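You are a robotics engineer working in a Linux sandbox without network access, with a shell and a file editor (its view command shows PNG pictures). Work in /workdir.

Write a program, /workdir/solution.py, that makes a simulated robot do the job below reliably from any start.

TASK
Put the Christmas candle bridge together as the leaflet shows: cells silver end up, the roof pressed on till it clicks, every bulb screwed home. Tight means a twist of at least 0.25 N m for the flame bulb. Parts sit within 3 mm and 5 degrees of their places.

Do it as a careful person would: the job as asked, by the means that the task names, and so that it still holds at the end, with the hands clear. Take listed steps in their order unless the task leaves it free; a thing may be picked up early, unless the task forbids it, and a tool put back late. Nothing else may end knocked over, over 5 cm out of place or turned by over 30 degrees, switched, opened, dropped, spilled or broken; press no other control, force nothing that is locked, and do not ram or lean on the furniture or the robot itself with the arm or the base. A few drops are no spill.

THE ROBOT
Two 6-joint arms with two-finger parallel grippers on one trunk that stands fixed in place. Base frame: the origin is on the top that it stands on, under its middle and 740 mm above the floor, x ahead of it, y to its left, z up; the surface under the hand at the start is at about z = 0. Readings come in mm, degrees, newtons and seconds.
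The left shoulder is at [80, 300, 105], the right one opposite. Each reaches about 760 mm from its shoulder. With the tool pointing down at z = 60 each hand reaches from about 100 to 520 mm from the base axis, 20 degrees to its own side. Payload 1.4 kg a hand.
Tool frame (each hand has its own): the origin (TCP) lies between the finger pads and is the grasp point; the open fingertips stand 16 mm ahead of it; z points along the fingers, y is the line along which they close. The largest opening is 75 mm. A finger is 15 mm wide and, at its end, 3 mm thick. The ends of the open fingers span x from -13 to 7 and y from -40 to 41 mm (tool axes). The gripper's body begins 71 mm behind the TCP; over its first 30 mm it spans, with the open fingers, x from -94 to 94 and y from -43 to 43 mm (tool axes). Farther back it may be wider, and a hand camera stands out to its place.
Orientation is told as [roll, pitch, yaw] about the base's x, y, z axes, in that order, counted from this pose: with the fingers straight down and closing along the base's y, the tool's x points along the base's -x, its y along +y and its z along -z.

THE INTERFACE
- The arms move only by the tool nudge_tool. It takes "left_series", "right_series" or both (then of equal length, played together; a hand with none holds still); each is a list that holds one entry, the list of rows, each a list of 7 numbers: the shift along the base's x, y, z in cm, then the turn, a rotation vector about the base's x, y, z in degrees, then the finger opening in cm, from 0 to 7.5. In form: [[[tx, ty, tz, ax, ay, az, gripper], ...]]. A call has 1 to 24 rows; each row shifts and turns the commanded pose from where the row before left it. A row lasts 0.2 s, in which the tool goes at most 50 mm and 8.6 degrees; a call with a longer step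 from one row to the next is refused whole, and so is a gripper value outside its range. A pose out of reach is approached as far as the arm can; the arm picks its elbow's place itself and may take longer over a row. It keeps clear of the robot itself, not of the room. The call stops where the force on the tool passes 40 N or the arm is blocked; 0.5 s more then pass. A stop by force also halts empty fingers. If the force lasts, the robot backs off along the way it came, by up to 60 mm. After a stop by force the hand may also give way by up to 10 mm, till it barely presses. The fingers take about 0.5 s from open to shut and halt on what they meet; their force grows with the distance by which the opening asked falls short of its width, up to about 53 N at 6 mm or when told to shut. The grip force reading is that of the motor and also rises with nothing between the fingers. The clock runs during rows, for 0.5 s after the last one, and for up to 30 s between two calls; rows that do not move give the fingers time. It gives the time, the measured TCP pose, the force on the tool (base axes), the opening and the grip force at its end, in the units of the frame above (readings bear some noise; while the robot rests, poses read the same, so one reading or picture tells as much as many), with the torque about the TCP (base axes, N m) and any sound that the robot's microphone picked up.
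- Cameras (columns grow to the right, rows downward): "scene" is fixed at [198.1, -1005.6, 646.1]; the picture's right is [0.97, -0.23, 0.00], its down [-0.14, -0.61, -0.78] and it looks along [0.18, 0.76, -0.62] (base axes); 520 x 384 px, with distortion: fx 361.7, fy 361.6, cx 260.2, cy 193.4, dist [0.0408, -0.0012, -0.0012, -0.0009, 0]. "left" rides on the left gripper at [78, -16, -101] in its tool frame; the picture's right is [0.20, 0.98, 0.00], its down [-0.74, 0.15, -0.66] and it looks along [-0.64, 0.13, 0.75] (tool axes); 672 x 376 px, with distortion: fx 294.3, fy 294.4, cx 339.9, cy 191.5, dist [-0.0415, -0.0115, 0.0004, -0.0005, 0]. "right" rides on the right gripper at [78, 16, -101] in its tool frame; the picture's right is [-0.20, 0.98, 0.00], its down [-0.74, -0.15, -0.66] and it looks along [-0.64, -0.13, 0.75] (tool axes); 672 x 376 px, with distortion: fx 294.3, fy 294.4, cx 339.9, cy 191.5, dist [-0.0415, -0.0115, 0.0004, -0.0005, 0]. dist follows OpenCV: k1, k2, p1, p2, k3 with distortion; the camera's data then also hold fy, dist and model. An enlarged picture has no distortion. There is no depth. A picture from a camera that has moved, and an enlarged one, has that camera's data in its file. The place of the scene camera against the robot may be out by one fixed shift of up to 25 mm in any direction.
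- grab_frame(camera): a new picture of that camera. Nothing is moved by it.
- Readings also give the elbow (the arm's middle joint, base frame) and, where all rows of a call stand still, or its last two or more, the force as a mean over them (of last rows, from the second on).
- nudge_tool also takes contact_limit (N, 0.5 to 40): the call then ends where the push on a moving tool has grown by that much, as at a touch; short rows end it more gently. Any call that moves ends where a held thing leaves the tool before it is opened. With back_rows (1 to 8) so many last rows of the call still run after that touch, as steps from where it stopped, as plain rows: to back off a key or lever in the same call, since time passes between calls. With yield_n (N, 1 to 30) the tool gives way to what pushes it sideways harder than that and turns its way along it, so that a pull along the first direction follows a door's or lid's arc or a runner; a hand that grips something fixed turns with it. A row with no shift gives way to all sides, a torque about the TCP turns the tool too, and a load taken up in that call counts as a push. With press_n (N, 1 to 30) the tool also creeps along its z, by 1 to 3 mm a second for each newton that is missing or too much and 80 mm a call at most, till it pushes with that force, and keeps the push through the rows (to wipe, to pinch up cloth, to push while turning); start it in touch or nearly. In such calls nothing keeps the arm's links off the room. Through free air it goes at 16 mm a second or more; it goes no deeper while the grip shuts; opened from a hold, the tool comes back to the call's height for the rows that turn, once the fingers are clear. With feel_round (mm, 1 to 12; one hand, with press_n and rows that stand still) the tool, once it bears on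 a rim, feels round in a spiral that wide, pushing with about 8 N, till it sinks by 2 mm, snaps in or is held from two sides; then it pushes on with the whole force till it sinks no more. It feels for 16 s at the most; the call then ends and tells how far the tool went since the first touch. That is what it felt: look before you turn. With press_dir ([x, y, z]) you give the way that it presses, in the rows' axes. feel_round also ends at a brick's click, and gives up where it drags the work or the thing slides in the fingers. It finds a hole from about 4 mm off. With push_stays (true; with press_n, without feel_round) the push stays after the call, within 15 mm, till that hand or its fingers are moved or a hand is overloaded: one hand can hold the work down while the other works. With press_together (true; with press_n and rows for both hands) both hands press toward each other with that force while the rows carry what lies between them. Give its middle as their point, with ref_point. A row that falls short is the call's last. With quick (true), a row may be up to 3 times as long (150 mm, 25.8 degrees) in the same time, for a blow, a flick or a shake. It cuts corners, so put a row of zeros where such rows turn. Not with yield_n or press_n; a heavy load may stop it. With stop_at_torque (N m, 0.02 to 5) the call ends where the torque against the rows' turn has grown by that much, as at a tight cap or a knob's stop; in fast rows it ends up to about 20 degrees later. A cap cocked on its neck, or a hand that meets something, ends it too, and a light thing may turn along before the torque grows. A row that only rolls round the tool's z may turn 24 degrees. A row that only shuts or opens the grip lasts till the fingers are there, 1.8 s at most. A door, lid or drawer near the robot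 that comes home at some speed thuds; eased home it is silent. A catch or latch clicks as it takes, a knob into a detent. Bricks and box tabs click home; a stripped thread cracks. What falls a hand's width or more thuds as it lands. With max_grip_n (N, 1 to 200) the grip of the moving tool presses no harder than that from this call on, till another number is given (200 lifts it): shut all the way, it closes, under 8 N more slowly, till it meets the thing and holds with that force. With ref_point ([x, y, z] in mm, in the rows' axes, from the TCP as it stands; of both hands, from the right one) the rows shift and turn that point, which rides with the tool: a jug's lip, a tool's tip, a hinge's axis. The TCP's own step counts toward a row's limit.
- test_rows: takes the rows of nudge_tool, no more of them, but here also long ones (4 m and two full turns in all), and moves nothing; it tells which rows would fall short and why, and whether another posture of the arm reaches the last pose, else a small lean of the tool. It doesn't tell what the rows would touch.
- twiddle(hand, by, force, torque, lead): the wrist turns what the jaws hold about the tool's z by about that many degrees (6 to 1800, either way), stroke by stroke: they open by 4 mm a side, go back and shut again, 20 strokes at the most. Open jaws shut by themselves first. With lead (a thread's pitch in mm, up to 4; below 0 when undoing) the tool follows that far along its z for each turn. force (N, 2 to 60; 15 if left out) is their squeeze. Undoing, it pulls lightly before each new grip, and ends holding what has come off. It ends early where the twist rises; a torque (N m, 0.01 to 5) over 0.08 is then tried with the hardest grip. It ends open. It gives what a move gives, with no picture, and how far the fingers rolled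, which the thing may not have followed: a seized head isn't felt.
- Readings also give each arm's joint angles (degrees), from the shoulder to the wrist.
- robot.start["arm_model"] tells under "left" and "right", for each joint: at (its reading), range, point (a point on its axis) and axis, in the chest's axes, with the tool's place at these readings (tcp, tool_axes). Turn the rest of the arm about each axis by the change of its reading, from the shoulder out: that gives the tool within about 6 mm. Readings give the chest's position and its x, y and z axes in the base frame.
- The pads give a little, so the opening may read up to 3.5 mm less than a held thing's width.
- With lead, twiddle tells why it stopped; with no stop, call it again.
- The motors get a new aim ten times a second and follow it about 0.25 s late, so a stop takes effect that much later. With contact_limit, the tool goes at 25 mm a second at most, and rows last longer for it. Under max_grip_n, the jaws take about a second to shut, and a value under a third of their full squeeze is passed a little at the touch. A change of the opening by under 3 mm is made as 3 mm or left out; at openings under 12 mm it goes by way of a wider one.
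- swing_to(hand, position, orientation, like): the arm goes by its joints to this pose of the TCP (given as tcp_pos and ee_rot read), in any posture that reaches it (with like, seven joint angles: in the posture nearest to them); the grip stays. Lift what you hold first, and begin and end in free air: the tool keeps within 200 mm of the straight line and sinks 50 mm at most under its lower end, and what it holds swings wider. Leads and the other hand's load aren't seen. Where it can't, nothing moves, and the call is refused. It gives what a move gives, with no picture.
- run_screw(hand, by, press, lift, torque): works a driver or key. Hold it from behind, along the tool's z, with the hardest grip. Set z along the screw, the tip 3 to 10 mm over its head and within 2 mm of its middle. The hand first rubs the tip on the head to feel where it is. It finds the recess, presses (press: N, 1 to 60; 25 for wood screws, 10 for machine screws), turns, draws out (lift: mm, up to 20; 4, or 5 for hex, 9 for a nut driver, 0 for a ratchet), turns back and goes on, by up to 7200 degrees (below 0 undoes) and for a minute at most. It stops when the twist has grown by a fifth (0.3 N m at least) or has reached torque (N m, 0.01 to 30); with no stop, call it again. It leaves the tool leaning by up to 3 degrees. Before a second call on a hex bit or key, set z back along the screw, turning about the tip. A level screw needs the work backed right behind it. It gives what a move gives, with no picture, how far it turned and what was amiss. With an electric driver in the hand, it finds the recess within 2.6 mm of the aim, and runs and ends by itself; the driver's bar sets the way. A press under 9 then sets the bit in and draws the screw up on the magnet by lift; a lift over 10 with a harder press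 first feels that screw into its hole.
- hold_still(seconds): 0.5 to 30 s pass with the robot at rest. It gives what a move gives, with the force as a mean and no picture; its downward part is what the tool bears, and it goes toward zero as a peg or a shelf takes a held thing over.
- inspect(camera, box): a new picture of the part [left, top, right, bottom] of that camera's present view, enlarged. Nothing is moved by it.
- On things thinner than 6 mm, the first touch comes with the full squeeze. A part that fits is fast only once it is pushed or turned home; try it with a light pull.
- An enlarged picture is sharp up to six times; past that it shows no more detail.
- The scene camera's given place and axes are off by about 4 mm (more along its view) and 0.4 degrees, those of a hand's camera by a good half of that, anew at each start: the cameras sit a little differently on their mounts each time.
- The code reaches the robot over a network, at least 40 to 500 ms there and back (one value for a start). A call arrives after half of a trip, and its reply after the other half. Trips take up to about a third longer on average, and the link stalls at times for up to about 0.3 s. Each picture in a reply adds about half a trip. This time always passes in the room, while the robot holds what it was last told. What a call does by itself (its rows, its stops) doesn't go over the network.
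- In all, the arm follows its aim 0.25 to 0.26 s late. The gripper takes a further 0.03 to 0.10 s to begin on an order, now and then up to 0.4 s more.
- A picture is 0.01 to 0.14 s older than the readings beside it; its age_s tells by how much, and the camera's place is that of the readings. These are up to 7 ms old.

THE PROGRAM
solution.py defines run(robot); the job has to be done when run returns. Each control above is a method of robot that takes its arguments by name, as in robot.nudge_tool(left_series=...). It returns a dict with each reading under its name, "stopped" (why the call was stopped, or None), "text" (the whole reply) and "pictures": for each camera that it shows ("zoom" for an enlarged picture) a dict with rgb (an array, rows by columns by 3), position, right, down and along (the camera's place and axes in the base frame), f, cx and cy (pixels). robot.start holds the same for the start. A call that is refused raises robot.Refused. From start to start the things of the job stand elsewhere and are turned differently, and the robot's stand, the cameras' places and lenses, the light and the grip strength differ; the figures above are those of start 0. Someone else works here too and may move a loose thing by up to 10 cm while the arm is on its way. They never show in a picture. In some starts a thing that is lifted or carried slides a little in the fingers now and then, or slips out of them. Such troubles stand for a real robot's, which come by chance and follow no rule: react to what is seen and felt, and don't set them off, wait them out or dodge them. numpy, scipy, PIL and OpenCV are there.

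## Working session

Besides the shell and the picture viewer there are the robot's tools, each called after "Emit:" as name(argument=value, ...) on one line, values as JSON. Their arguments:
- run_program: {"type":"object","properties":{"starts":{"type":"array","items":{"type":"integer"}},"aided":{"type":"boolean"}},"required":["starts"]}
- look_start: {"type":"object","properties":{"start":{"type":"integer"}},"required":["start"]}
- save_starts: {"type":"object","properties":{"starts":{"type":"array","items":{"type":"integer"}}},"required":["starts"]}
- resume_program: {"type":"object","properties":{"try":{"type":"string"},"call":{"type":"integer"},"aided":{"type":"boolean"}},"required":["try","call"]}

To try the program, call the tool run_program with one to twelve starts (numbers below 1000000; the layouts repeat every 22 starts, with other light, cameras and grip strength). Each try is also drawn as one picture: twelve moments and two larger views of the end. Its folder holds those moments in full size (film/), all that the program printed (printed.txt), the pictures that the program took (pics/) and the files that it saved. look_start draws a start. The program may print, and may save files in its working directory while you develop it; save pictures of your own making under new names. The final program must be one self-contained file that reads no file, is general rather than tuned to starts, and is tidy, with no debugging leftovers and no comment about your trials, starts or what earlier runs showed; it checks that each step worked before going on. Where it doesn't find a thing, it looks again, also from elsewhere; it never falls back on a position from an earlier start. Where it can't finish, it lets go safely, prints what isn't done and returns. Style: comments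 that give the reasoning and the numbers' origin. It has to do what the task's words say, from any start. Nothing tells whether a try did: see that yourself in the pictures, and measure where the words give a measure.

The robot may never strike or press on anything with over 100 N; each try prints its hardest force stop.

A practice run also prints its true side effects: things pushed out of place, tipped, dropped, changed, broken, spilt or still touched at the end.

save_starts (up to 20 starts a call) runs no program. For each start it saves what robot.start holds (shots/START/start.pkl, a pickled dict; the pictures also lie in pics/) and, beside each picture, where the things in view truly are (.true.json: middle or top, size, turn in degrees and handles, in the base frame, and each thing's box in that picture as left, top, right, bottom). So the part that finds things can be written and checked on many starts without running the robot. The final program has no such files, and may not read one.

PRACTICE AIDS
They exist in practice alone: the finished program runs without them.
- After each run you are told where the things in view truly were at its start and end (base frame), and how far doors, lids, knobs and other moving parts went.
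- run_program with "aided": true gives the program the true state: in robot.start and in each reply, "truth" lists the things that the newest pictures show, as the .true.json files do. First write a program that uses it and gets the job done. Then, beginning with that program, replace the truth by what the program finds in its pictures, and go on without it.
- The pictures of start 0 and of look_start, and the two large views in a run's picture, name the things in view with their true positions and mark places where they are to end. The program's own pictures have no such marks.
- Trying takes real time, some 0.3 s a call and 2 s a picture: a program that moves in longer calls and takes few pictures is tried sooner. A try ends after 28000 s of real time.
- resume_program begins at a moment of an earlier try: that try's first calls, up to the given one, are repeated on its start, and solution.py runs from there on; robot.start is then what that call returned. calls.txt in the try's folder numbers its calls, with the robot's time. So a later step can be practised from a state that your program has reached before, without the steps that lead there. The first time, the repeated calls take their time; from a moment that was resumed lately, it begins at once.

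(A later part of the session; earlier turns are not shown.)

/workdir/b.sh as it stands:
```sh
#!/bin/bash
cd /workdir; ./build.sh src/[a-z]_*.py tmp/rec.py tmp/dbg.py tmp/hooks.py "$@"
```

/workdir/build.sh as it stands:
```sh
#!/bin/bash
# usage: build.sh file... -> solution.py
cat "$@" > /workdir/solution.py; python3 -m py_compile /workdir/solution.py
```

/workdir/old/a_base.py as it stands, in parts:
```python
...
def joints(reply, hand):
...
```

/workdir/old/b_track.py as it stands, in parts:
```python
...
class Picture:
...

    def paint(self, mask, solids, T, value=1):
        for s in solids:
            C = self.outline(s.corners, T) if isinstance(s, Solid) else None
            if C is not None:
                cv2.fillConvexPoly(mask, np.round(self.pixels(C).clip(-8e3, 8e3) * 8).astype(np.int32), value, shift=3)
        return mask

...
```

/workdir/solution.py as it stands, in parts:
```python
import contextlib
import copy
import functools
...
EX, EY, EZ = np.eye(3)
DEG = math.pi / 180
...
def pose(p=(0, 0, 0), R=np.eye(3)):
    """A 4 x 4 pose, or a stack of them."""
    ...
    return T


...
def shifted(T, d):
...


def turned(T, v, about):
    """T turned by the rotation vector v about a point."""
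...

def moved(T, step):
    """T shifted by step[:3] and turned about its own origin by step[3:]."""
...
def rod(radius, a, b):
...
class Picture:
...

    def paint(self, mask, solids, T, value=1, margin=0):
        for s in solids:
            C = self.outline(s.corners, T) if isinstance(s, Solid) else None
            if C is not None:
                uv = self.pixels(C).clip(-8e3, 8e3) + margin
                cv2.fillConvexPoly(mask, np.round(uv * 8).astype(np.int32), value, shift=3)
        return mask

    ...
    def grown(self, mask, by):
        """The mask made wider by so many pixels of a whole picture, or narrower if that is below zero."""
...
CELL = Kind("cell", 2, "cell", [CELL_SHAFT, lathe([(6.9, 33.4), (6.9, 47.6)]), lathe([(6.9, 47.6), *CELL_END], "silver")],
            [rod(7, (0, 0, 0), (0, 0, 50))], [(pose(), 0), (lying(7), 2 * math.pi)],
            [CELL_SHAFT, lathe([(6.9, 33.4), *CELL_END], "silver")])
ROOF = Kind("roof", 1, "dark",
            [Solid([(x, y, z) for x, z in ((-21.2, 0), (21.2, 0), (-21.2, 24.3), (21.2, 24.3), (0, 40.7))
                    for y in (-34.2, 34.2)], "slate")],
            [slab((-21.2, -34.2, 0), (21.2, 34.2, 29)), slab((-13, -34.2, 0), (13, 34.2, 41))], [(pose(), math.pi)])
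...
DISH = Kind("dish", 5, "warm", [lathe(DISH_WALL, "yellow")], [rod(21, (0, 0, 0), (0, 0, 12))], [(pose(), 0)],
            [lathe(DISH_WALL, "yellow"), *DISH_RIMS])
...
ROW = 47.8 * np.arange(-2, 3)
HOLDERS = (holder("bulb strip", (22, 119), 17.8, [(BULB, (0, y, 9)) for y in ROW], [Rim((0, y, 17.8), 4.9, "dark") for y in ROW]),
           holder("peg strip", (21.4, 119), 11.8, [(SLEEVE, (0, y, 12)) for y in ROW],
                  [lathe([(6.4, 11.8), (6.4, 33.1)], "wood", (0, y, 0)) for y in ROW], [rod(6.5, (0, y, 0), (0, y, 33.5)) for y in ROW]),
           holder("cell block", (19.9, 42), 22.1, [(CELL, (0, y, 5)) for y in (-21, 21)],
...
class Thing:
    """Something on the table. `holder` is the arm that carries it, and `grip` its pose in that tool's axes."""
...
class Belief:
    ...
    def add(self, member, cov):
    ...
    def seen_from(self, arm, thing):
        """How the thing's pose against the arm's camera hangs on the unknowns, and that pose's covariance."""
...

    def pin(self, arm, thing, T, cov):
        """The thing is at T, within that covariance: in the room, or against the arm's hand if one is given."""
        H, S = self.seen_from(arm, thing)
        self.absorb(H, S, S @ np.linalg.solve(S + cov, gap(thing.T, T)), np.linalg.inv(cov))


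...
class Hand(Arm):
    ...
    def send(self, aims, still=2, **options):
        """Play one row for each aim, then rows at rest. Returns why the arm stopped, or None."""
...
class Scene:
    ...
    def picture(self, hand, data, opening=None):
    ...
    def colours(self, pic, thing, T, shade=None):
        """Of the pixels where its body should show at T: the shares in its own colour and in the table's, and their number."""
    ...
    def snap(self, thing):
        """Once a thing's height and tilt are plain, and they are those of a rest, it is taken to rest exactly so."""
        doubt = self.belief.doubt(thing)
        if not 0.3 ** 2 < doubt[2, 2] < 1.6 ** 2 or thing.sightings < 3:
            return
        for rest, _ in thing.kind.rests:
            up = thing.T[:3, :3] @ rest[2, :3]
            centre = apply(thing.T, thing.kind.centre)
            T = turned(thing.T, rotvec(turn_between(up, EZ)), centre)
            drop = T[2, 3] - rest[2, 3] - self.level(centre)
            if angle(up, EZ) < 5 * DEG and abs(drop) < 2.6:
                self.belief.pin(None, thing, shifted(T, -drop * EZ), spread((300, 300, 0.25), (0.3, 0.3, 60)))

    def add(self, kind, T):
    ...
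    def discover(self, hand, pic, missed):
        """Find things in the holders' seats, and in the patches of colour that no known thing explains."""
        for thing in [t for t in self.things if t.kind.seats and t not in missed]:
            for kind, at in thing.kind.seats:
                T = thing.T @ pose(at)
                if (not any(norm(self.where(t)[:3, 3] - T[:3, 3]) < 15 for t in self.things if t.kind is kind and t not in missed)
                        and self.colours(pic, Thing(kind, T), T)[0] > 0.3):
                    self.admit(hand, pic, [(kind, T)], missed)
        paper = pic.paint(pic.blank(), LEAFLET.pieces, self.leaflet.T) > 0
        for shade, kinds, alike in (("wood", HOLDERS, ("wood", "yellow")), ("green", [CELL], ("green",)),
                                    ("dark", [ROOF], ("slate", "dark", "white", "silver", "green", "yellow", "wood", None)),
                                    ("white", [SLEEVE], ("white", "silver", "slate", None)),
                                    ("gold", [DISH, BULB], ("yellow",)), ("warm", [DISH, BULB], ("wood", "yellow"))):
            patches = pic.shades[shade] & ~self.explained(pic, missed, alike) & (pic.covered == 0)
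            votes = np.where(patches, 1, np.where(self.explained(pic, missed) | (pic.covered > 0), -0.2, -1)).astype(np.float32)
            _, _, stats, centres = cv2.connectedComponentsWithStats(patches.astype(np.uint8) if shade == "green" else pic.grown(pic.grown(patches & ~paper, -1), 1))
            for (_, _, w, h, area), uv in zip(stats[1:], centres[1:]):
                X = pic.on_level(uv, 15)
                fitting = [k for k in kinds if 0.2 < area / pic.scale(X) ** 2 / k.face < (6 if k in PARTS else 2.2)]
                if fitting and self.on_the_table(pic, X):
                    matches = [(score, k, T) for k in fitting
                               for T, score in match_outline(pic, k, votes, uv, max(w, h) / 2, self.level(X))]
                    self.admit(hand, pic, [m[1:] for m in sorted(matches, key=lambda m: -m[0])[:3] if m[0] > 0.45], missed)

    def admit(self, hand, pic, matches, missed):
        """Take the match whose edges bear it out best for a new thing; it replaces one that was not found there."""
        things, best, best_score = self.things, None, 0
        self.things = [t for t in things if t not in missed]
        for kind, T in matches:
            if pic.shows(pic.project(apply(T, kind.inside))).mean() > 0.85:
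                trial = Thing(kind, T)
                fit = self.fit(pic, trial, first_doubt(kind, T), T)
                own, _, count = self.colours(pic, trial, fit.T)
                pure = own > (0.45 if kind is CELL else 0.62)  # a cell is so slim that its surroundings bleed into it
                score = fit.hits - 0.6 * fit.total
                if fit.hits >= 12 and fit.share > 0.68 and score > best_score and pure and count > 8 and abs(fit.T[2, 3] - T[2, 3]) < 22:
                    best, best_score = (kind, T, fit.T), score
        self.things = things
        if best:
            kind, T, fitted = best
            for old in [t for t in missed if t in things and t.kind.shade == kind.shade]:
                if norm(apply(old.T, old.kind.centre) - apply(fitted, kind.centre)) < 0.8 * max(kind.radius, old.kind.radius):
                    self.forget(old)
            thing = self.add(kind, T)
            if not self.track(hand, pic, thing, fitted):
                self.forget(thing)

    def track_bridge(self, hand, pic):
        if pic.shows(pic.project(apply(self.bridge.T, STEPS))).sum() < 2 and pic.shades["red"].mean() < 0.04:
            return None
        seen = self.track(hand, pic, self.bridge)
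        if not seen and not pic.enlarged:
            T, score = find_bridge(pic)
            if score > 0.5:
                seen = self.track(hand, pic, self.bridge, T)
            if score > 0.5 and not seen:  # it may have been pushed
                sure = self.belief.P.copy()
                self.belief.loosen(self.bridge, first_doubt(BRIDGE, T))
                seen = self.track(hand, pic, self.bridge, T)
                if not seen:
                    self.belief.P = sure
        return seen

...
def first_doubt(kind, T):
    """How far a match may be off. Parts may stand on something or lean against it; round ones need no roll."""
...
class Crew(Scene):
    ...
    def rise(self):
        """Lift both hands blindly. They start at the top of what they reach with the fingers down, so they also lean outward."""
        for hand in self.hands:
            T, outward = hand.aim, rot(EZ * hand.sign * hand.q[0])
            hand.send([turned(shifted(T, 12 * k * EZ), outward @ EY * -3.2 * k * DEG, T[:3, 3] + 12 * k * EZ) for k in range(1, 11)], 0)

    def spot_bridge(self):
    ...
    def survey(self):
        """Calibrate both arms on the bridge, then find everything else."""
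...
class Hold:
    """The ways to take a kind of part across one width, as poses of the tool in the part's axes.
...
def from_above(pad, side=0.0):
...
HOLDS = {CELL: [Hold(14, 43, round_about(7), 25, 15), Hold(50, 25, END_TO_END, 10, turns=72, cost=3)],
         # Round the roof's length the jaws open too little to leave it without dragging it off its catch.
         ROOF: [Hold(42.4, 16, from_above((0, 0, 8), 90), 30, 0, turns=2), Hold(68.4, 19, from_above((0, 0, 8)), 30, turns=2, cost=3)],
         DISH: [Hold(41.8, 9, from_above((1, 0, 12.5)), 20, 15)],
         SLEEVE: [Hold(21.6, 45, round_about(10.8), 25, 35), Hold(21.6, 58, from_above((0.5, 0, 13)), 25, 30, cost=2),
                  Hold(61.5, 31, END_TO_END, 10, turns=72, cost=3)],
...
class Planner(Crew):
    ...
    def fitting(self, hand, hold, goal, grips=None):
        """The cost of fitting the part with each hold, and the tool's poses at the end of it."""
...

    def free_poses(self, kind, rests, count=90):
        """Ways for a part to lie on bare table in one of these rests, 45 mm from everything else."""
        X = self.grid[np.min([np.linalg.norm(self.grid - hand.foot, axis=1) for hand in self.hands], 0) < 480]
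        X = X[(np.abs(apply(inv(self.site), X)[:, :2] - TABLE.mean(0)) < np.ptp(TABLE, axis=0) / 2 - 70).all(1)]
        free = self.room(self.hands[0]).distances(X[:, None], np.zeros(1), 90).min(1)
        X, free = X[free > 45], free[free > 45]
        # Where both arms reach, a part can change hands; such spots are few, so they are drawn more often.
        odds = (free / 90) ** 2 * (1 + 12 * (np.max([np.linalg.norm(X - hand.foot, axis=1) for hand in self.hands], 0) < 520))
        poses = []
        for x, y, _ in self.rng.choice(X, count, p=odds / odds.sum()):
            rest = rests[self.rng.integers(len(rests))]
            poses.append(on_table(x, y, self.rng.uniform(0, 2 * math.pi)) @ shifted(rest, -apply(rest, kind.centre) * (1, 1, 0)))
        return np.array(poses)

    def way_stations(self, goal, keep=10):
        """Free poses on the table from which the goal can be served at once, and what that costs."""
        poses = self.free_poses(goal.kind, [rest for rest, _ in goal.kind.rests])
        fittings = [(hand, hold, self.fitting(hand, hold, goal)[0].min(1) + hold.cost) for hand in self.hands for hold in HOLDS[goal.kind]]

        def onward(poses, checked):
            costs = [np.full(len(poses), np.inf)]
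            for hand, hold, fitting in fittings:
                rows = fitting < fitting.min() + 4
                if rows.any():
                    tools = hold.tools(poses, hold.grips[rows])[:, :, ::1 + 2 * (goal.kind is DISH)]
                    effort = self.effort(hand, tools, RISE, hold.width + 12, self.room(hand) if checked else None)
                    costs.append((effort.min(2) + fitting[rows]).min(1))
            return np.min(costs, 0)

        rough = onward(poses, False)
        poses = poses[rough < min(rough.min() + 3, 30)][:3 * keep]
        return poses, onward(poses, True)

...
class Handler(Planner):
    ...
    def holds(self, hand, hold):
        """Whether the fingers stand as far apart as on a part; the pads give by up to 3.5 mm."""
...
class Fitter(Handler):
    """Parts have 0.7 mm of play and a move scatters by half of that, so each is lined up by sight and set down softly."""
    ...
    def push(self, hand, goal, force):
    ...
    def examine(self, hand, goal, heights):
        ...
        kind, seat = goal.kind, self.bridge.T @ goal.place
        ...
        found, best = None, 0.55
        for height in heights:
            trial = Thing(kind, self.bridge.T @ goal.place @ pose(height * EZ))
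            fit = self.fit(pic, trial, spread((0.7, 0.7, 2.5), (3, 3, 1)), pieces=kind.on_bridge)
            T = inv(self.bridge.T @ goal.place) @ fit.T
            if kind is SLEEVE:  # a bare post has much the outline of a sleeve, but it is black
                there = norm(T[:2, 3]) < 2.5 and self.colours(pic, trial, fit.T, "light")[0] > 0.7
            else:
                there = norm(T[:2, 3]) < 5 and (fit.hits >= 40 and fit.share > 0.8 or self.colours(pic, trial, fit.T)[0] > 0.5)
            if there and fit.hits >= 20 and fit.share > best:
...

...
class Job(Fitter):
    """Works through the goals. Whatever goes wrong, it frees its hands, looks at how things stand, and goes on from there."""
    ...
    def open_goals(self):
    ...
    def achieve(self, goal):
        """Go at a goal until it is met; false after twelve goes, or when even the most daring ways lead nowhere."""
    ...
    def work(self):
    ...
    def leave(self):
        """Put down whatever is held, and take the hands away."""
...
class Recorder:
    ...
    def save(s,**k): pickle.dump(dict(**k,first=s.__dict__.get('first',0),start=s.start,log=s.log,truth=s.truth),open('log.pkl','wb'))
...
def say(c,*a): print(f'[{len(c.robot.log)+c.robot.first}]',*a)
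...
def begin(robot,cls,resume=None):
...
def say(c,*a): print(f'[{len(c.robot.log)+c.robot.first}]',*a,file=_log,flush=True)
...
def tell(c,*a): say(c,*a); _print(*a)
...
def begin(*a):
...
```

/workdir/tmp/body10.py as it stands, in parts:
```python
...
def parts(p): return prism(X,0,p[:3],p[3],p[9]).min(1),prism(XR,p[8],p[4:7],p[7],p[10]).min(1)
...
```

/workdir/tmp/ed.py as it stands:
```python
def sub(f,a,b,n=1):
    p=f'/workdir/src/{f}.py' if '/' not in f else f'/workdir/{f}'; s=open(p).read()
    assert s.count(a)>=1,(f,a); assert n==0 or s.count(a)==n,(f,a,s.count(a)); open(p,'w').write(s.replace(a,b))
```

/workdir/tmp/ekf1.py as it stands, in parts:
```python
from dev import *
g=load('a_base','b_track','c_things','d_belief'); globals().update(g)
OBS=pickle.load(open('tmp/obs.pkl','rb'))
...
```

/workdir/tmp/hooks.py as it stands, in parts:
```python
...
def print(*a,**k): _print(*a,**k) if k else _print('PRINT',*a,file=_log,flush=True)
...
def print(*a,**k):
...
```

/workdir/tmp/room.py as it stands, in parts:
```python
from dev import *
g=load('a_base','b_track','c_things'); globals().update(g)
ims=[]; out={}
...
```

```bash
cd /workdir && cat > tmp/e50.py <<'EOF'
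from ed import sub
sub('a_base','import contextlib\n','''"""Puts the Christmas candle bridge together: two cells, the roof, then a dish, a sleeve and a bulb on each of five posts.

The parts have under a millimetre of play, while the arms' readings are off by several. So everything is done by sight:
  * Each thing has a small solid model whose edges are fitted to the hands' pictures (Kind, fit_edges).
  * One Kalman filter holds the things' poses and the arms' errors, so every look also calibrates an arm (Belief).
  * Holds and ways are planned in joint space against these models; a part that cannot be fitted as it can be taken is put
    down and taken again, by the other hand if need be (Planner).
  * A part is lined up in enlarged pictures that show both it and its seat, set down softly, and looked at again once the
    hand has left it. The roof's catch is checked by ear, a bulb by the torque that it bears (Fitter).
  * After any trouble the hands are freed, the table is looked over, and the work goes on from how things then stand (Job).

Lengths are in mm and angles in radians, unless a name or DEG says otherwise. The robot's sizes are those of its description
and arm model; the things' sizes and all colour limits were measured in pictures; the arms' friction and play were measured
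by stepping their joints.
"""
import contextlib
''')
sub('b_track','def paint(self, mask, solids, T, value=1, margin=0):','def paint(self, mask, solids, T, value=1):')
sub('b_track','.clip(-8e3, 8e3) + margin','.clip(-8e3, 8e3)')
sub('c_things','''for y in ROW], [rod(6.5, (0, y, 0), (0, y, 33.5)) for y in ROW]),''','''for y in ROW],
                  [rod(6.5, (0, y, 0), (0, y, 33.5)) for y in ROW]),''')
sub('d_belief','''    def pin(self, arm, thing, T, cov):
        """The thing is at T, within that covariance: in the room, or against the arm's hand if one is given."""
        H, S = self.seen_from(arm, thing)''','''    def pin(self, thing, T, cov):
        """The thing is at T in the room, within that covariance."""
        H, S = self.seen_from(None, thing)''')
sub('g_scene','self.belief.pin(None, thing,','self.belief.pin(thing,')
sub('g_scene','''            _, _, stats, centres = cv2.connectedComponentsWithStats(patches.astype(np.uint8) if shade == "green" else pic.grown(pic.grown(patches & ~paper, -1), 1))
''','''            # Specks are dropped, but for green ones: a far cell shows no more than that.
            solid = patches.astype(np.uint8) if shade == "green" else pic.grown(pic.grown(patches & ~paper, -1), 1)
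            _, _, stats, centres = cv2.connectedComponentsWithStats(solid)
''')
sub('g_scene','''                trial = Thing(kind, T)
                fit = self.fit(pic, trial, first_doubt(kind, T), T)
                own, _, count = self.colours(pic, trial, fit.T)
                pure = own > (0.45 if kind is CELL else 0.62)  # a cell is so slim that its surroundings bleed into it
                score = fit.hits - 0.6 * fit.total
                if fit.hits >= 12 and fit.share > 0.68 and score > best_score and pure and count > 8 and abs(fit.T[2, 3] - T[2, 3]) < 22:
''','''                guess = Thing(kind, T)
                fit = self.fit(pic, guess, first_doubt(kind, T), T)
                own, _, count = self.colours(pic, guess, fit.T)
                pure = count > 8 and own > (0.45 if kind is CELL else 0.62)  # its surroundings bleed into a slim cell
                score = fit.hits - 0.6 * fit.total
                if fit.hits >= 12 and fit.share > 0.68 and score > best_score and pure and abs(fit.T[2, 3] - T[2, 3]) < 22:
''')
sub('g_scene','''    def track_bridge(self, hand, pic):
''','''    def track_bridge(self, hand, pic):
        """Look for the bridge where it should be, and failing that anywhere in the picture. True if it was found."""
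''')
sub('h_crew','''            hand.send([turned(shifted(T, 12 * k * EZ), outward @ EY * -3.2 * k * DEG, T[:3, 3] + 12 * k * EZ) for k in range(1, 11)], 0)
''','''            hand.send([moved(T, k * np.r_[12 * EZ, outward @ EY * -3.2 * DEG]) for k in range(1, 11)], 0)
''')
sub('i_plan','''         ROOF: [Hold(42.4, 16, from_above((0, 0, 8), 90), 30, 0, turns=2), Hold(68.4, 19, from_above((0, 0, 8)), 30, turns=2, cost=3)],
''','''         ROOF: [Hold(42.4, 16, from_above((0, 0, 8), 90), 30, 0, turns=2),
                Hold(68.4, 19, from_above((0, 0, 8)), 30, turns=2, cost=3)],
''')
sub('i_plan','def free_poses(self, kind, rests, count=90):\n        """Ways for','def free_poses(self, kind, rests):\n        """Ninety ways for')
sub('i_plan','self.rng.choice(X, count, p=','self.rng.choice(X, 90, p=')
sub('i_plan','def way_stations(self, goal, keep=10):','def way_stations(self, goal):')
sub('i_plan','[:3 * keep]','[:30]')
sub('i_plan','''        fittings = [(hand, hold, self.fitting(hand, hold, goal)[0].min(1) + hold.cost) for hand in self.hands for hold in HOLDS[goal.kind]]
''','''        fittings = [(hand, hold, self.fitting(hand, hold, goal)[0].min(1) + hold.cost)
                    for hand in self.hands for hold in HOLDS[goal.kind]]
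''')
sub('k_fit','''            trial = Thing(kind, self.bridge.T @ goal.place @ pose(height * EZ))
            fit = self.fit(pic, trial,''','''            guess = Thing(kind, self.bridge.T @ goal.place @ pose(height * EZ))
            fit = self.fit(pic, guess,''')
sub('k_fit','self.colours(pic, trial, fit.T, "light")','self.colours(pic, guess, fit.T, "light")')
sub('k_fit','self.colours(pic, trial, fit.T)[0]','self.colours(pic, guess, fit.T)[0]')
EOF
./py tmp/e50.py; cat > src/z_run.txt <<'EOF'


def run(robot):
    """Do the job; whatever becomes of it, end with empty hands clear of the work, and tell what is left."""
    job = Job(robot)
    try:
        job.work()
    except job.faults as why:
        print(why)
    job.leave()
    left = [goal.name for goal in job.open_goals()]
    print("Not done: " + ", ".join(left) if left else "The candle bridge is put together.")
EOF
awk 'length>132{print FILENAME": "FNR": "length}' src/*; grep -n -i -E "trial|start [0-9]|earlier run|layout" src/*; grep -n "pin(\|margin=" tmp/hooks.py tmp/dbg.py tmp/dry3.py; ./build.sh src/[a-z]_*.py src/z_run.txt; python3 -m pyflakes solution.py 2>&1 | head; cat tmp/hooks.py | head -120
```

```text
src/k_fit.py: 24: 135
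python3.13: No module named pyflakes

# ---- development only: logging by wrapping; everything goes to dev.txt, important lines to the print
_log=open('dev.txt','w')
def say(c,*a): print(f'[{len(c.robot.log)+c.robot.first}]',*a,file=_log,flush=True)
_print=print
def tell(c,*a): say(c,*a); _print(*a)
def print(*a,**k): _print(*a,**k) if k else _print('PRINT',*a,file=_log,flush=True)
def checkpoint(c):
    n=len(c.robot.log)+c.robot.first; dump_state(c,f'state{n}.pkl'); say(c,'checkpoint',n,'t',max(h.reply['t'] for h in c.hands),'cpu',round(time.process_time()))
def wrap_(cls,name,after=None,before=None):
    f=getattr(cls,name)
    def g(self,*a,**k):
        if before: before(self,*a,**k)
        r=f(self,*a,**k)
        if after: after(self,r,*a,**k)
        return r
    setattr(cls,name,g)
_C=[]
def extras(r): return {k:v for k,v in r.items() if not k.startswith(('left_','right_','chest','text','pictures','truth','stopped','arm_model','stops so far')) and k!='t' and 'joints allow' not in k}
def status(h): return f"F{f2(h.reading('ft_force'),1)} M{f2(h.reading('ft_torque'))} gap {h.reading('finger_gap')} gf {h.reading('finger_force')} {h.reply['stopped'] or ''} {extras(h.reply) or ''}"
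def off_(c,hand,goal):
    M=c.offset(hand,goal); return f"{f2(M[:3,3]-goal.depth*EZ,1)} tilt {f2(np.degrees(M[:2,2]),1)}"
def lean_of(G): return round(math.degrees(math.atan2(-G[2,0],-G[2,2])))
def g6(a,b): return f2(gap(a,b)*[1,1,1,57.3,57.3,57.3],1)
def _enl(c,pic,*a,**k): c.pic=pic
wrap_(Crew,'enlarged',_enl)
def _fit(c,fit,pic,thing,*a,**k): c.__dict__.setdefault('fits',{})[thing.kind.name]=f'{fit.hits}/{fit.total}'
wrap_(Scene,'fit',_fit)
def _sight(c,r,hand,goal,**k):
    say(c,'  sight',off_(c,hand,goal),c.fits[hand.load.kind.name],c.fits['bridge'],'' if c.watched else 'NOT FOUND'); snapshot(c,c.pic,[hand.load,c.bridge],'sight')
wrap_(Fitter,'sight',_sight)
def _w0(c,hand,pic): c.g1=hand.load.grip
def _w(c,r,hand,pic):
    c.watched=r
    if not r: say(c,'  watch failed',c.fits[hand.load.kind.name]); snapshot(c,c.pic,[hand.load],'watchfail')
    d=gap(c.g1,hand.load.grip)
    if norm(d[:3])>2.5 or norm(d[3:])>4*DEG: say(c,'  SLID',g6(c.g1,hand.load.grip))
wrap_(Handler,'watch',_w,_w0)
def _goal(c,hand,goal): c.goal=goal; say(c,'thread',goal.name,'lean',lean_of(inv(hand.load.grip)))
wrap_(Fitter,'thread',None,_goal)
def _press(h,r,force,*k):
    c=_C[0]; say(c,'  press',force,k or '',off_(c,h,c.goal) if h.load and getattr(c,'goal',None) else '',status(h))
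wrap_(Hand,'press',_press)
def _take0(c,hand,t,hold,P,G): c.goal=None; say(c,'take',t.kind.name,hand.hand,f2(t.T[:3,3],0),'tilt',round(angle(t.T[:3,2],EZ)/DEG),'lean',lean_of(inv(P)@G),'w',hold.width); c.g0=inv(G)@P
def _take(c,r,hand,t,*a): say(c,'  taken',g6(c.g0,t.grip),c.fits[t.kind.name],status(hand)); snapshot(c,c.pic,[t],'held')
wrap_(Handler,'take',_take,_take0)
wrap_(Handler,'lay',None,lambda c,h,T:(setattr(c,'goal',None),say(c,'lay',f2(T[:3,3],0))))
wrap_(Planner,'choose',lambda c,r,things,goal,**k:say(c,'choose',goal.name,len(things),'cost',round(r[0][0],1),'stations' if r[1] else ''))
wrap_(Planner,'strokes',lambda c,r,*a:say(c,'strokes',r[0].hand,'lean',5*r[1],'stroke',round(r[3]/DEG)))
wrap_(Hand,'twist',lambda h,r,X,turn:say(_C[0],'  twist',round(turn/DEG),status(h)))
def _peer(c,r,hand,t):
    if not r: say(c,'  peer failed',c.fits.get(t.kind.name)); snapshot(c,c.pic,[t],'peerfail')
wrap_(Handler,'peer',_peer)
def _ex(c,M,hand,goal,hs):
    say(c,'  examine',goal.name,c.fits.get(goal.kind.name),c.fits['bridge'],'NONE' if M is None else f'{f2(M[:3,3],1)} {f2(np.degrees(M[:2,2]),1)}','bridge',f2(gap(c.site,c.bridge.T)[[0,1,5]]*[1,1,57.3],1)); snapshot(c,c.pic,[c.parts[goal],c.bridge],'done')
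wrap_(Fitter,'examine',_ex)
def _stop(h,aims):
    if h.reply['stopped'] or extras(h.reply): say(_C[0],'  !!',h.hand,status(h)[:400])
wrap_(Hand,'note',None,_stop)
def _fol(h,r,Q,speed=45,still=2,**k):
    d=gap(h.forward(Q[-1]),h.forward(h.q))
    if still and (norm(d[:3])>4.5 or norm(d[3:])>2*DEG): say(_C[0],'  astray',f2(d*[1,1,1,57,57,57],1),status(h))
wrap_(Hand,'follow',_fol)
def _tj(h,r,dq):
    c=_C[0]
    if h.load and getattr(c,'goal',None) and not dq[2]: say(c,'  swing',off_(c,h,c.goal),status(h))
wrap_(Hand,'turn_joints',_tj)
def census(c): return ' '.join(f'{k.name}:{len(c.loose(k))}' for k in PARTS+HOLDERS)
wrap_(Crew,'search',lambda c,r,*a,**k:say(c,'searched',census(c)),lambda c,*a,**k:say(c,'search',a,k))
def _att(c,goal): say(c,'==',goal.name); checkpoint(c); c.robot.save()
wrap_(Job,'attempt',None,_att)
_ti=Trouble.__init__
def _tr(s,*a):
    _ti(s,*a)
    if _C: say(_C[0],'TROUBLE',*a,[f.name for f in traceback.extract_stack()[-6:-1] if f.name!='g'])
Trouble.__init__=_tr
_begin=begin
def begin(*a):
    c=_begin(*a); _C[:]=[c]; return c
_dump=dump_state
def dump_state(c,path): c.__dict__.pop('pic',None); _dump(c,path)
def verdict(c):
    R=c.robot; R.truth={}; r=R.grab_frame(camera='scene'); p=Picture(r['pictures']['scene'])
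    if not R.truth: return
    for s in STEPS:
        u,v=p.project(apply(c.bridge.T,s+(-20,0,20))); R.inspect(camera='scene',box=[int(u-22),int(v-30),int(u+22),int(v+30)])
    want={'green cell':[43,43],'cottage roof':[67],'drip dish':[46,46,70,70,94],'candle sleeve':[74,74,98,98,122],'flame bulb':[124,124,148,148,172]}; out=[]
    for n,zs in want.items():
        L=[t for (m,x),t in R.truth.items() if m==n and (np.abs(apply(inv(c.bridge.T),x)[:2]-(-34,0))<(70,190)).all()]; U=[]
        for t in L:
            if not any(norm(np.subtract(t['centre'],u['centre']))<8 for u in U): U.append(t)
        U.sort(key=lambda t:t['centre'][2])
        if len(U)!=len(zs) or any(abs(t['centre'][2]-z)>1.5 or (t['tilt']>3 and (n!='candle sleeve' or t['tilt']<177)) for t,z in zip(U,zs)): out.append(f"{n} {[(round(t['centre'][2]),t['tilt']) for t in U]}")
    tell(c,'VERDICT',out or 'all in place')
_nt=[]
def _tr(s,*a):
    _ti(s,*a); _nt.append(a)
    if _C: say(_C[0],'TROUBLE',*a,[f.name for f in traceback.extract_stack()[-6:-1] if f.name!='g'])
Trouble.__init__=_tr

_ach=Job.achieve
_pr=print
def print(*a,**k):
    e=sys.exc_info()[1]
    if e is not None and not isinstance(e,Trouble): _print('FAULT',repr(e)[:200]); _pr('FAULT',traceback.format_exc())
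    _pr(*a,**k)
import sys
```

```bash
cd /workdir && cat > tmp/e51.py <<'EOF'
from ed import sub
sub('k_fit','"""Whether the roof\'s catch holds. It goes only a millimetre, too little to see, but snaps as it takes and pops as it parts."""','"""Whether the roof\'s catch holds. Its millimetre of travel is hard to see, but it snaps as it takes and pops as it parts."""')
EOF
./py tmp/e51.py; ./build.sh src/[a-z]_*.py src/z_run.txt; cat > tmp/unused.py <<'EOF'
import ast,re,collections
src=open('/workdir/solution.py').read(); t=ast.parse(src)
words=collections.Counter()
for n in ast.walk(t):
    if isinstance(n,ast.Name) and isinstance(n.ctx,ast.Load): words[n.id]+=1
    if isinstance(n,ast.Attribute) and isinstance(n.ctx,ast.Load): words[n.attr]+=1
for n in ast.walk(t):
    if isinstance(n,(ast.FunctionDef,ast.ClassDef)) and not words[n.name] and not n.name.startswith('__'): print('unused def',n.name)
    if isinstance(n,ast.Name) and isinstance(n.ctx,ast.Store) and not words[n.id] and n.id!='_': print('unused name',n.id,n.lineno)
    if isinstance(n,ast.Attribute) and isinstance(n.ctx,ast.Store) and not words[n.attr]: print('unused attr',n.attr,n.lineno)
    if isinstance(n,ast.FunctionDef):
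        loads={m.id for m in ast.walk(n) if isinstance(m,ast.Name) and isinstance(m.ctx,ast.Load)}
        for a in n.args.args:
            if a.arg not in loads and a.arg!='self': print('unused arg',n.name,a.arg)
        for m in ast.walk(n):
            if isinstance(m,ast.Name) and isinstance(m.ctx,ast.Store) and m.id not in loads and m.id!='_': print('unused local',n.name,m.id)
EOF
python3 tmp/unused.py
cat > tmp/main_roof.py <<'EOF'

RESUME=None
_ph=Fitter.push_home; _once=[]
def _weak(c,hand,goal):
    if goal.kind is ROOF and not _once:
        _once.append(1); c.push(hand,goal,2); return
    _ph(c,hand,goal)
Fitter.push_home=_weak
def run(robot):
    c=begin(robot,Job,RESUME)
    try:
        try:
            if c.grid is None: c.survey()
            while c.open_goals():
                goal=c.open_goals()[0]
                if goal.kind is DISH or not c.achieve(goal): break
                c.done.add(goal)
        except (Trouble, robot.Refused) as why: print(why)
        c.leave(); tell(c,'done',len(c.done),c.sounds,'troubles',len(_nt),'calls',len(c.robot.log),'t',max(h.reply['t'] for h in c.hands),'cpu',round(time.process_time()))
    except Exception: traceback.print_exc(); say(c,traceback.format_exc())
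    c.robot.save()
EOF
./b.sh tmp/main_roof.py
```

```text
unused def run
```

Emit:
run_program(starts=[91,92], aided=true)

```text
start 91: the program ran to its end; ended at 466 s after 265 calls; force stops 0; side effects: none; picture: runs/041_start91/film.png
truly, at the start (base frame, mm): drip dish middle [551.0, 459.0, 6.0], turned 33.0 degrees; candle sleeve middle [314.0, 320.0, 31.0], turned 101.0 degrees; drip dish middle [523.0, 325.0, 6.0], turned -39.0 degrees; candle sleeve middle [278.0, 442.0, 31.0], turned -16.0 degrees; drip dish middle [213.0, 395.0, 6.0], turned 111.0 degrees; candle sleeve middle [452.0, 339.0, 31.0], turned 12.0 degrees; candle sleeve middle [269.0, 337.0, 31.0], turned -40.0 degrees; drip dish middle [260.0, 178.0, 6.0], turned 98.0 degrees; candle sleeve middle [339.0, 587.0, 31.0], turned -154.0 degrees; green cell middle [250.0, 129.0, 25.0], turned 110.0 degrees; green cell middle [323.0, -214.0, 25.0], turned -139.0 degrees; flame bulb middle [433.0, -127.0, 10.0], turned 118.0 degrees; flame bulb middle [443.0, -395.0, 10.0], turned 11.0 degrees; flame bulb middle [456.0, -319.0, 10.0], turned 125.0 degrees; flame bulb middle [290.0, -374.0, 10.0], turned 10.0 degrees; flame bulb middle [210.0, -163.0, 10.0], turned 78.0 degrees
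truly, at the end (base frame, mm): drip dish middle [551.0, 459.0, 6.0], turned 33.0 degrees; candle sleeve middle [314.0, 320.0, 31.0], turned 101.0 degrees; drip dish middle [523.0, 325.0, 6.0], turned -39.0 degrees; candle sleeve middle [278.0, 442.0, 31.0], turned -16.0 degrees; drip dish middle [213.0, 395.0, 6.0], turned 111.0 degrees; candle sleeve middle [452.0, 339.0, 31.0], turned 12.0 degrees; drip dish middle [113.0, 184.0, 6.0], turned -130.0 degrees; candle sleeve middle [269.0, 337.0, 31.0], turned -40.0 degrees; drip dish middle [260.0, 178.0, 6.0], turned 98.0 degrees; candle sleeve middle [339.0, 587.0, 31.0], turned -154.0 degrees; green cell middle [339.0, 117.0, 43.0], turned -178.0 degrees; flame bulb middle [433.0, -127.0, 10.0], turned 118.0 degrees; flame bulb middle [443.0, -395.0, 10.0], turned 11.0 degrees; flame bulb middle [456.0, -319.0, 10.0], turned 125.0 degrees; flame bulb middle [290.0, -374.0, 10.0], turned 10.0 degrees; flame bulb middle [210.0, -163.0, 10.0], turned 78.0 degrees
done 3 ['snap'] troubles 1 calls 265 t 465.8 cpu 24

start 92: the program ran to its end; ended at 325 s after 193 calls; force stops 0; side effects: none; picture: runs/041_start92/film.png
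truly, at the start (base frame, mm): drip dish middle [298.0, 95.0, 6.0], turned -79.0 degrees; candle sleeve middle [85.0, 86.0, 18.0], turned 48.0 degrees; drip dish middle [116.0, 73.0, 6.0], turned -66.0 degrees; candle sleeve middle [269.0, -77.0, 31.0], turned 164.0 degrees; drip dish middle [532.0, 161.0, 6.0], turned -167.0 degrees; candle sleeve middle [303.0, 25.0, 31.0], turned 104.0 degrees; drip dish middle [250.0, -255.0, 6.0], turned -18.0 degrees; candle sleeve middle [211.0, 85.0, 31.0], turned 180.0 degrees; drip dish middle [195.0, -135.0, 6.0], turned 73.0 degrees; candle sleeve middle [192.0, 9.0, 31.0], turned 84.0 degrees; green cell middle [194.0, -290.0, 25.0], turned 64.0 degrees; green cell middle [292.0, -593.0, 25.0], turned -108.0 degrees; flame bulb middle [463.0, -661.0, 10.0], turned 12.0 degrees; flame bulb middle [482.0, -471.0, 10.0], turned -117.0 degrees; flame bulb middle [178.0, -604.0, 10.0], turned 79.0 degrees; flame bulb middle [347.0, -538.0, 10.0], turned -114.0 degrees
truly, at the end (base frame, mm): drip dish middle [298.0, 95.0, 6.0], turned -79.0 degrees; candle sleeve middle [85.0, 86.0, 18.0], turned 48.0 degrees; drip dish middle [116.0, 73.0, 6.0], turned -66.0 degrees; candle sleeve middle [269.0, -77.0, 31.0], turned 164.0 degrees; drip dish middle [532.0, 161.0, 6.0], turned -167.0 degrees; candle sleeve middle [303.0, 25.0, 31.0], turned 104.0 degrees; drip dish middle [250.0, -255.0, 6.0], turned -18.0 degrees; candle sleeve middle [211.0, 85.0, 31.0], turned 180.0 degrees; drip dish middle [195.0, -135.0, 6.0], turned 73.0 degrees; candle sleeve middle [192.0, 9.0, 31.0], turned 84.0 degrees; green cell middle [339.0, -285.0, 43.0], turned 86.0 degrees; flame bulb middle [463.0, -661.0, 10.0], turned 12.0 degrees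; flame bulb middle [178.0, -604.0, 10.0], turned 79.0 degrees; flame bulb middle [347.0, -538.0, 10.0], turned -114.0 degrees; flame bulb middle [347.0, -706.0, 10.0], turned 100.0 degrees; cottage roof middle [340.0, -300.0, 67.0], turned 90.0 degrees
done 3 ['snap'] troubles 1 calls 193 t 325.1 cpu 13
```

```bash
cd /workdir && for r in 041_start91 041_start92; do n=$(grep -n "== the roof" runs/$r/dev.txt | head -1 | cut -d: -f1); tail -n +$n runs/$r/dev.txt | cut -c1-170 | grep -v "sight\|swing"; echo; done
```

```text
[170] == the roof
[170] checkpoint 170 t 314.6 cpu 18
[170] choose the roof 1 cost 3.5 stations
[170] take roof right [211.0, -251.0, 0.0] tilt 0 lean -20 w 42.4
[181]   taken [-1.7, 0.2, -1.6, -0.1, -2.6, -0.2] 116/121 F[-0.8, 0.4, -1.0] M[0.04, -0.06, 0.04] gap 42.9 gf 26.5  
[181] lay [145.0, -3.0, 23.0]
[186]   press 3 (7,)  F[2.2, 0.4, 6.6] M[-0.13, -0.12, 0.09] gap 42.9 gf 26.7  
[189] choose the roof 1 cost 0.5 
[189] take roof left [141.0, -4.0, 3.0] tilt 0 lean 10 w 42.4
[201]   taken [0.1, 0.5, -1.1, -1.4, 1.1, 0.1] 86/141 F[-0.2, 0.0, -1.6] M[-0.02, 0.02, 0.0] gap 42.7 gf 26.2  
[201] thread the roof lean 11
[214]   press 2 (7,) [0.1, 0.2, -4.3] tilt [0.3, -0.1] F[-3.0, 0.6, 3.6] M[0.03, -0.12, 0.0] gap 42.7 gf 26.1  
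[218]   examine the roof 144/174 282/286 [0.3, 0.7, 1.8] [-0.3, -2.2] bridge [-2.8, 7.4, 1.2]
[218] TROUBLE its catch does not hold ['<module>', 'run', 'achieve', 'attempt']
PRINT the roof: its catch does not hold
[219] search (array([346.8247952 , 108.58705579, 105.88654053]),) {'least': 1, 'most': 6}
[229] searched cell:0 roof:0 dish:5 sleeve:6 bulb:5 bulb strip:1 peg strip:1 cell block:1
[229] == the roof
[229] checkpoint 229 t 418.3 cpu 22
[229] choose the roof 1 cost 2.5 
[229] take roof left [347.0, 106.0, 46.0] tilt 0 lean 10 w 42.4
[238]   taken [-0.8, 0.1, 0.2, 0.0, -1.7, 0.3] 86/131 F[-0.6, 1.3, -1.4] M[-0.05, 0.0, 0.01] gap 42.9 gf 31.7  
[238] thread the roof lean 8
[254]   press 8 (4,) [-1.0, 0.4, -5.4] tilt [0.4, -0.7] F[1.6, 0.1, 10.0] M[-0.07, -0.04, -0.03] gap 42.9 gf 31.5  
[257]   !! left F[1.5, -0.9, 15.4] M[-0.06, -0.01, 0.01] gap 42.7 gf 30.8  {'heard': 'snap'}
[257]   press 14 (4,) [-0.3, -0.1, -6.1] tilt [0.2, -0.6] F[1.5, -0.9, 15.4] M[-0.06, -0.01, 0.01] gap 42.7 gf 30.8  {'heard': 'snap'}
[259]   press 2  [0.7, -1.1, -5.0] tilt [-0.1, -0.9] F[-4.0, 1.8, 0.4] M[-0.04, -0.49, -0.02] gap 42.7 gf 30.6  
[262]   examine the roof 146/175 261/267 [0.2, 0.6, 0.7] [-1.2, -3.6] bridge [-3.2, 6.0, 1.0]
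[265] done 3 ['snap'] troubles 1 calls 265 t 465.8 cpu 24

[98] == the roof
[98] checkpoint 98 t 184.8 cpu 9
[98] choose the roof 1 cost 0.1 
[98] take roof right [212.0, -716.0, -0.0] tilt 0 lean 5 w 42.4
[109]   taken [-0.8, 0.3, 1.3, -0.3, -3.5, 0.6] 126/139 F[-2.7, 5.4, -1.4] M[-0.02, -0.01, 0.01] gap 43.0 gf 26.7  
[109] thread the roof lean 2
[150]   press 2 (7,) [0.4, -0.5, -3.6] tilt [0.7, -0.4] F[-2.3, 0.5, 2.3] M[-0.08, -0.01, 0.01] gap 43.0 gf 26.3  
[154]   examine the roof 166/175 278/287 [0.1, -0.5, 1.5] [-0.8, 2.6] bridge [0.4, -2.1, -0.3]
[154] TROUBLE its catch does not hold ['<module>', 'run', 'achieve', 'attempt']
PRINT the roof: its catch does not hold
[155] search (array([ 332.46440096, -302.05382637,  109.88262768]),) {'least': 1, 'most': 6}
[157] searched cell:0 roof:0 dish:5 sleeve:5 bulb:5 bulb strip:1 peg strip:1 cell block:1
[157] == the roof
[157] checkpoint 157 t 266.3 cpu 12
[157] choose the roof 1 cost 2.3 
[157] take roof right [333.0, -300.0, 46.0] tilt 0 lean 0 w 42.4
[167]   taken [-0.6, 0.3, -1.7, -0.9, -1.5, 0.5] 113/125 F[0.3, 0.3, -1.3] M[0.0, 0.01, 0.01] gap 42.6 gf 31.1  
[167] thread the roof lean -1
[182]   press 8 (4,) [-0.1, -1.6, -4.4] tilt [1.1, 0.5] F[-0.1, 0.7, 8.8] M[-0.1, -0.07, -0.06] gap 42.6 gf 31.0  
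[185]   !! right F[-2.1, 2.7, 11.7] M[0.1, -0.23, -0.01] gap 42.3 gf 30.6  {'heard': 'snap'}
[185]   press 14 (4,) [-0.0, -0.9, -7.0] tilt [1.0, 0.6] F[-2.1, 2.7, 11.7] M[0.1, -0.23, -0.01] gap 42.3 gf 30.6  {'heard': 'snap'}
[187]   press 2  [1.5, -0.0, -5.1] tilt [-0.8, 2.1] F[-4.6, 0.6, -1.4] M[-0.06, -0.53, 0.08] gap 42.3 gf 30.2  
[189]   astray [-1.0, -0.2, 5.4, 0.0, 0.2, -0.0] F[-0.9, 0.1, -1.4] M[-0.01, -0.01, 0.01] gap 50.4 gf 0.0  
[190]   examine the roof 147/175 274/284 [0.3, -0.2, 0.3] [-1.4, 3.1] bridge [0.3, -2.6, -0.2]
[193] done 3 ['snap'] troubles 1 calls 193 t 325.1 cpu 13
```

```bash
cd /workdir && grep -h -o "'heard': '[^']*'" runs/*/dev.txt | sort | uniq -c; for d in runs/0[2-4]*; do s=${d##*start}; l=$(grep -h -E "^done " $d/printed.txt 2>/dev/null | cut -c1-70); v=$(grep -h VERDICT $d/printed.txt 2>/dev/null| cut -c1-70); [ -n "$l" ] && echo "L$((s%22)) $d $l $v"; done | sort -k1.2n | awk '$4>=10'
```

```text
      1 'heard': 'pop'
     73 'heard': 'snap'
      2 'heard': 'thud'
L0 runs/031_start44 done 18 troubles 0 calls 1275 t 2206.8 cpu 61 VERDICT ['green cell []']
L1 runs/031_start45 done 18 troubles 6 calls 1403 t 2341.6 cpu 85 VERDICT ['green cell []']
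L2 runs/025_start2 done 14 t 1251.8 cpu 58 
L2 runs/033_start68 done 17 troubles 4 calls 1325 t 2043.1 cpu 84 VERDICT ['green cell []', 'drip dish [(46, 0), (70, 0), (94, 0)]', 'ca
L2 runs/034_start90 done 18 troubles 1 calls 1473 t 2211.6 cpu 88 VERDICT ['green cell []']
L3 runs/025_start3 done 15 t 2129.4 cpu 100 
L3 runs/033_start69 done 18 troubles 1 calls 1310 t 1791.3 cpu 69 VERDICT ['green cell []']
L4 runs/025_start4 done 18 t 2399.5 cpu 104 
L4 runs/034_start70 done 18 troubles 0 calls 1190 t 2077.7 cpu 82 VERDICT ['green cell []']
L5 runs/025_start5 done 14 t 1562.3 cpu 70 
L5 runs/034_start71 done 18 troubles 3 calls 1351 t 2428.6 cpu 82 VERDICT ['green cell []']
L6 runs/031_start50 done 18 troubles 1 calls 1401 t 2005.8 cpu 75 VERDICT ['green cell []']
L7 runs/033_start73 done 18 troubles 2 calls 1216 t 2199.7 cpu 69 VERDICT ['green cell []']
L8 runs/034_start74 done 18 troubles 4 calls 1483 t 2044.7 cpu 89 VERDICT ['green cell []', 'candle sleeve [(74, 0), (98, 0), (98, 0), (
L8 runs/035_start96 done 18 troubles 1 calls 1384 t 1927.2 cpu 87 VERDICT ['green cell []']
L9 runs/025_start9 done 17 t 2706.4 cpu 124 
L9 runs/035_start75 done 18 troubles 1 calls 1278 t 1935.1 cpu 92 VERDICT ['green cell []']
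L10 runs/035_start76 done 18 troubles 4 calls 1342 t 2374.3 cpu 90 VERDICT ['green cell []']
L11 runs/025_start11 done 17 t 2626.9 cpu 138 
L11 runs/031_start55 done 18 troubles 2 calls 1187 t 1993.7 cpu 73 VERDICT ['green cell [(43, 0)]', 'cottage roof []']
L12 runs/031_start56 done 18 troubles 7 calls 1481 t 2405.4 cpu 76 VERDICT ['green cell []']
L13 runs/036_start57 done 17 troubles 6 calls 1595 t 2519.6 cpu 104 VERDICT ['green cell []', 'flame bulb [(28, 90), (124, 0), (124, 0), (
L13 runs/037_start57 done 18 troubles 0 calls 141 t 2046.8 cpu 9 VERDICT ['green cell []']
L14 runs/035_start80 done 18 troubles 8 calls 1830 t 2651.4 cpu 114 VERDICT ['green cell []']
L15 runs/035_start81 done 18 troubles 2 calls 1437 t 2186.6 cpu 87 VERDICT ['green cell []']
L16 runs/036_start82 done 18 troubles 0 calls 1254 t 1806.4 cpu 70 VERDICT ['green cell []']
L17 runs/031_start61 done 12 troubles 18 calls 1068 t 1507.3 cpu 74 VERDICT ['green cell []', 'drip dish [(46, 0), (46, 0), (70, 0), (94, 
L17 runs/033_start83 done 18 troubles 1 calls 1260 t 2019.6 cpu 68 VERDICT ['green cell []']
L18 runs/033_start84 done 18 troubles 7 calls 1274 t 2062.4 cpu 102 VERDICT ['green cell []']
L19 runs/036_start85 done 18 troubles 4 calls 1476 t 2199.9 cpu 85 VERDICT ['green cell []', 'drip dish [(46, 0), (70, 0), (70, 0), (94, 
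L20 runs/039_start64 done 17 troubles 16 calls 1587 t 2228.4 cpu 127 VERDICT ['green cell []', 'flame bulb [(124, 0), (124, 0), (148, 0), (
L20 runs/040_start64 done 18 troubles 2 calls 156 t 2389.3 cpu 11 VERDICT ['green cell []']
L21 runs/036_start87 done 18 troubles 1 calls 1132 t 2078.0 cpu 72 VERDICT ['cottage roof []', 'flame bulb [(124, 0), (148, 0), (148, 0),
```

```bash
cd /workdir && mkdir -p old/v042 && cp src/* old/v042/ && ./b.sh tmp/main.py
```

```text
(no output)
```

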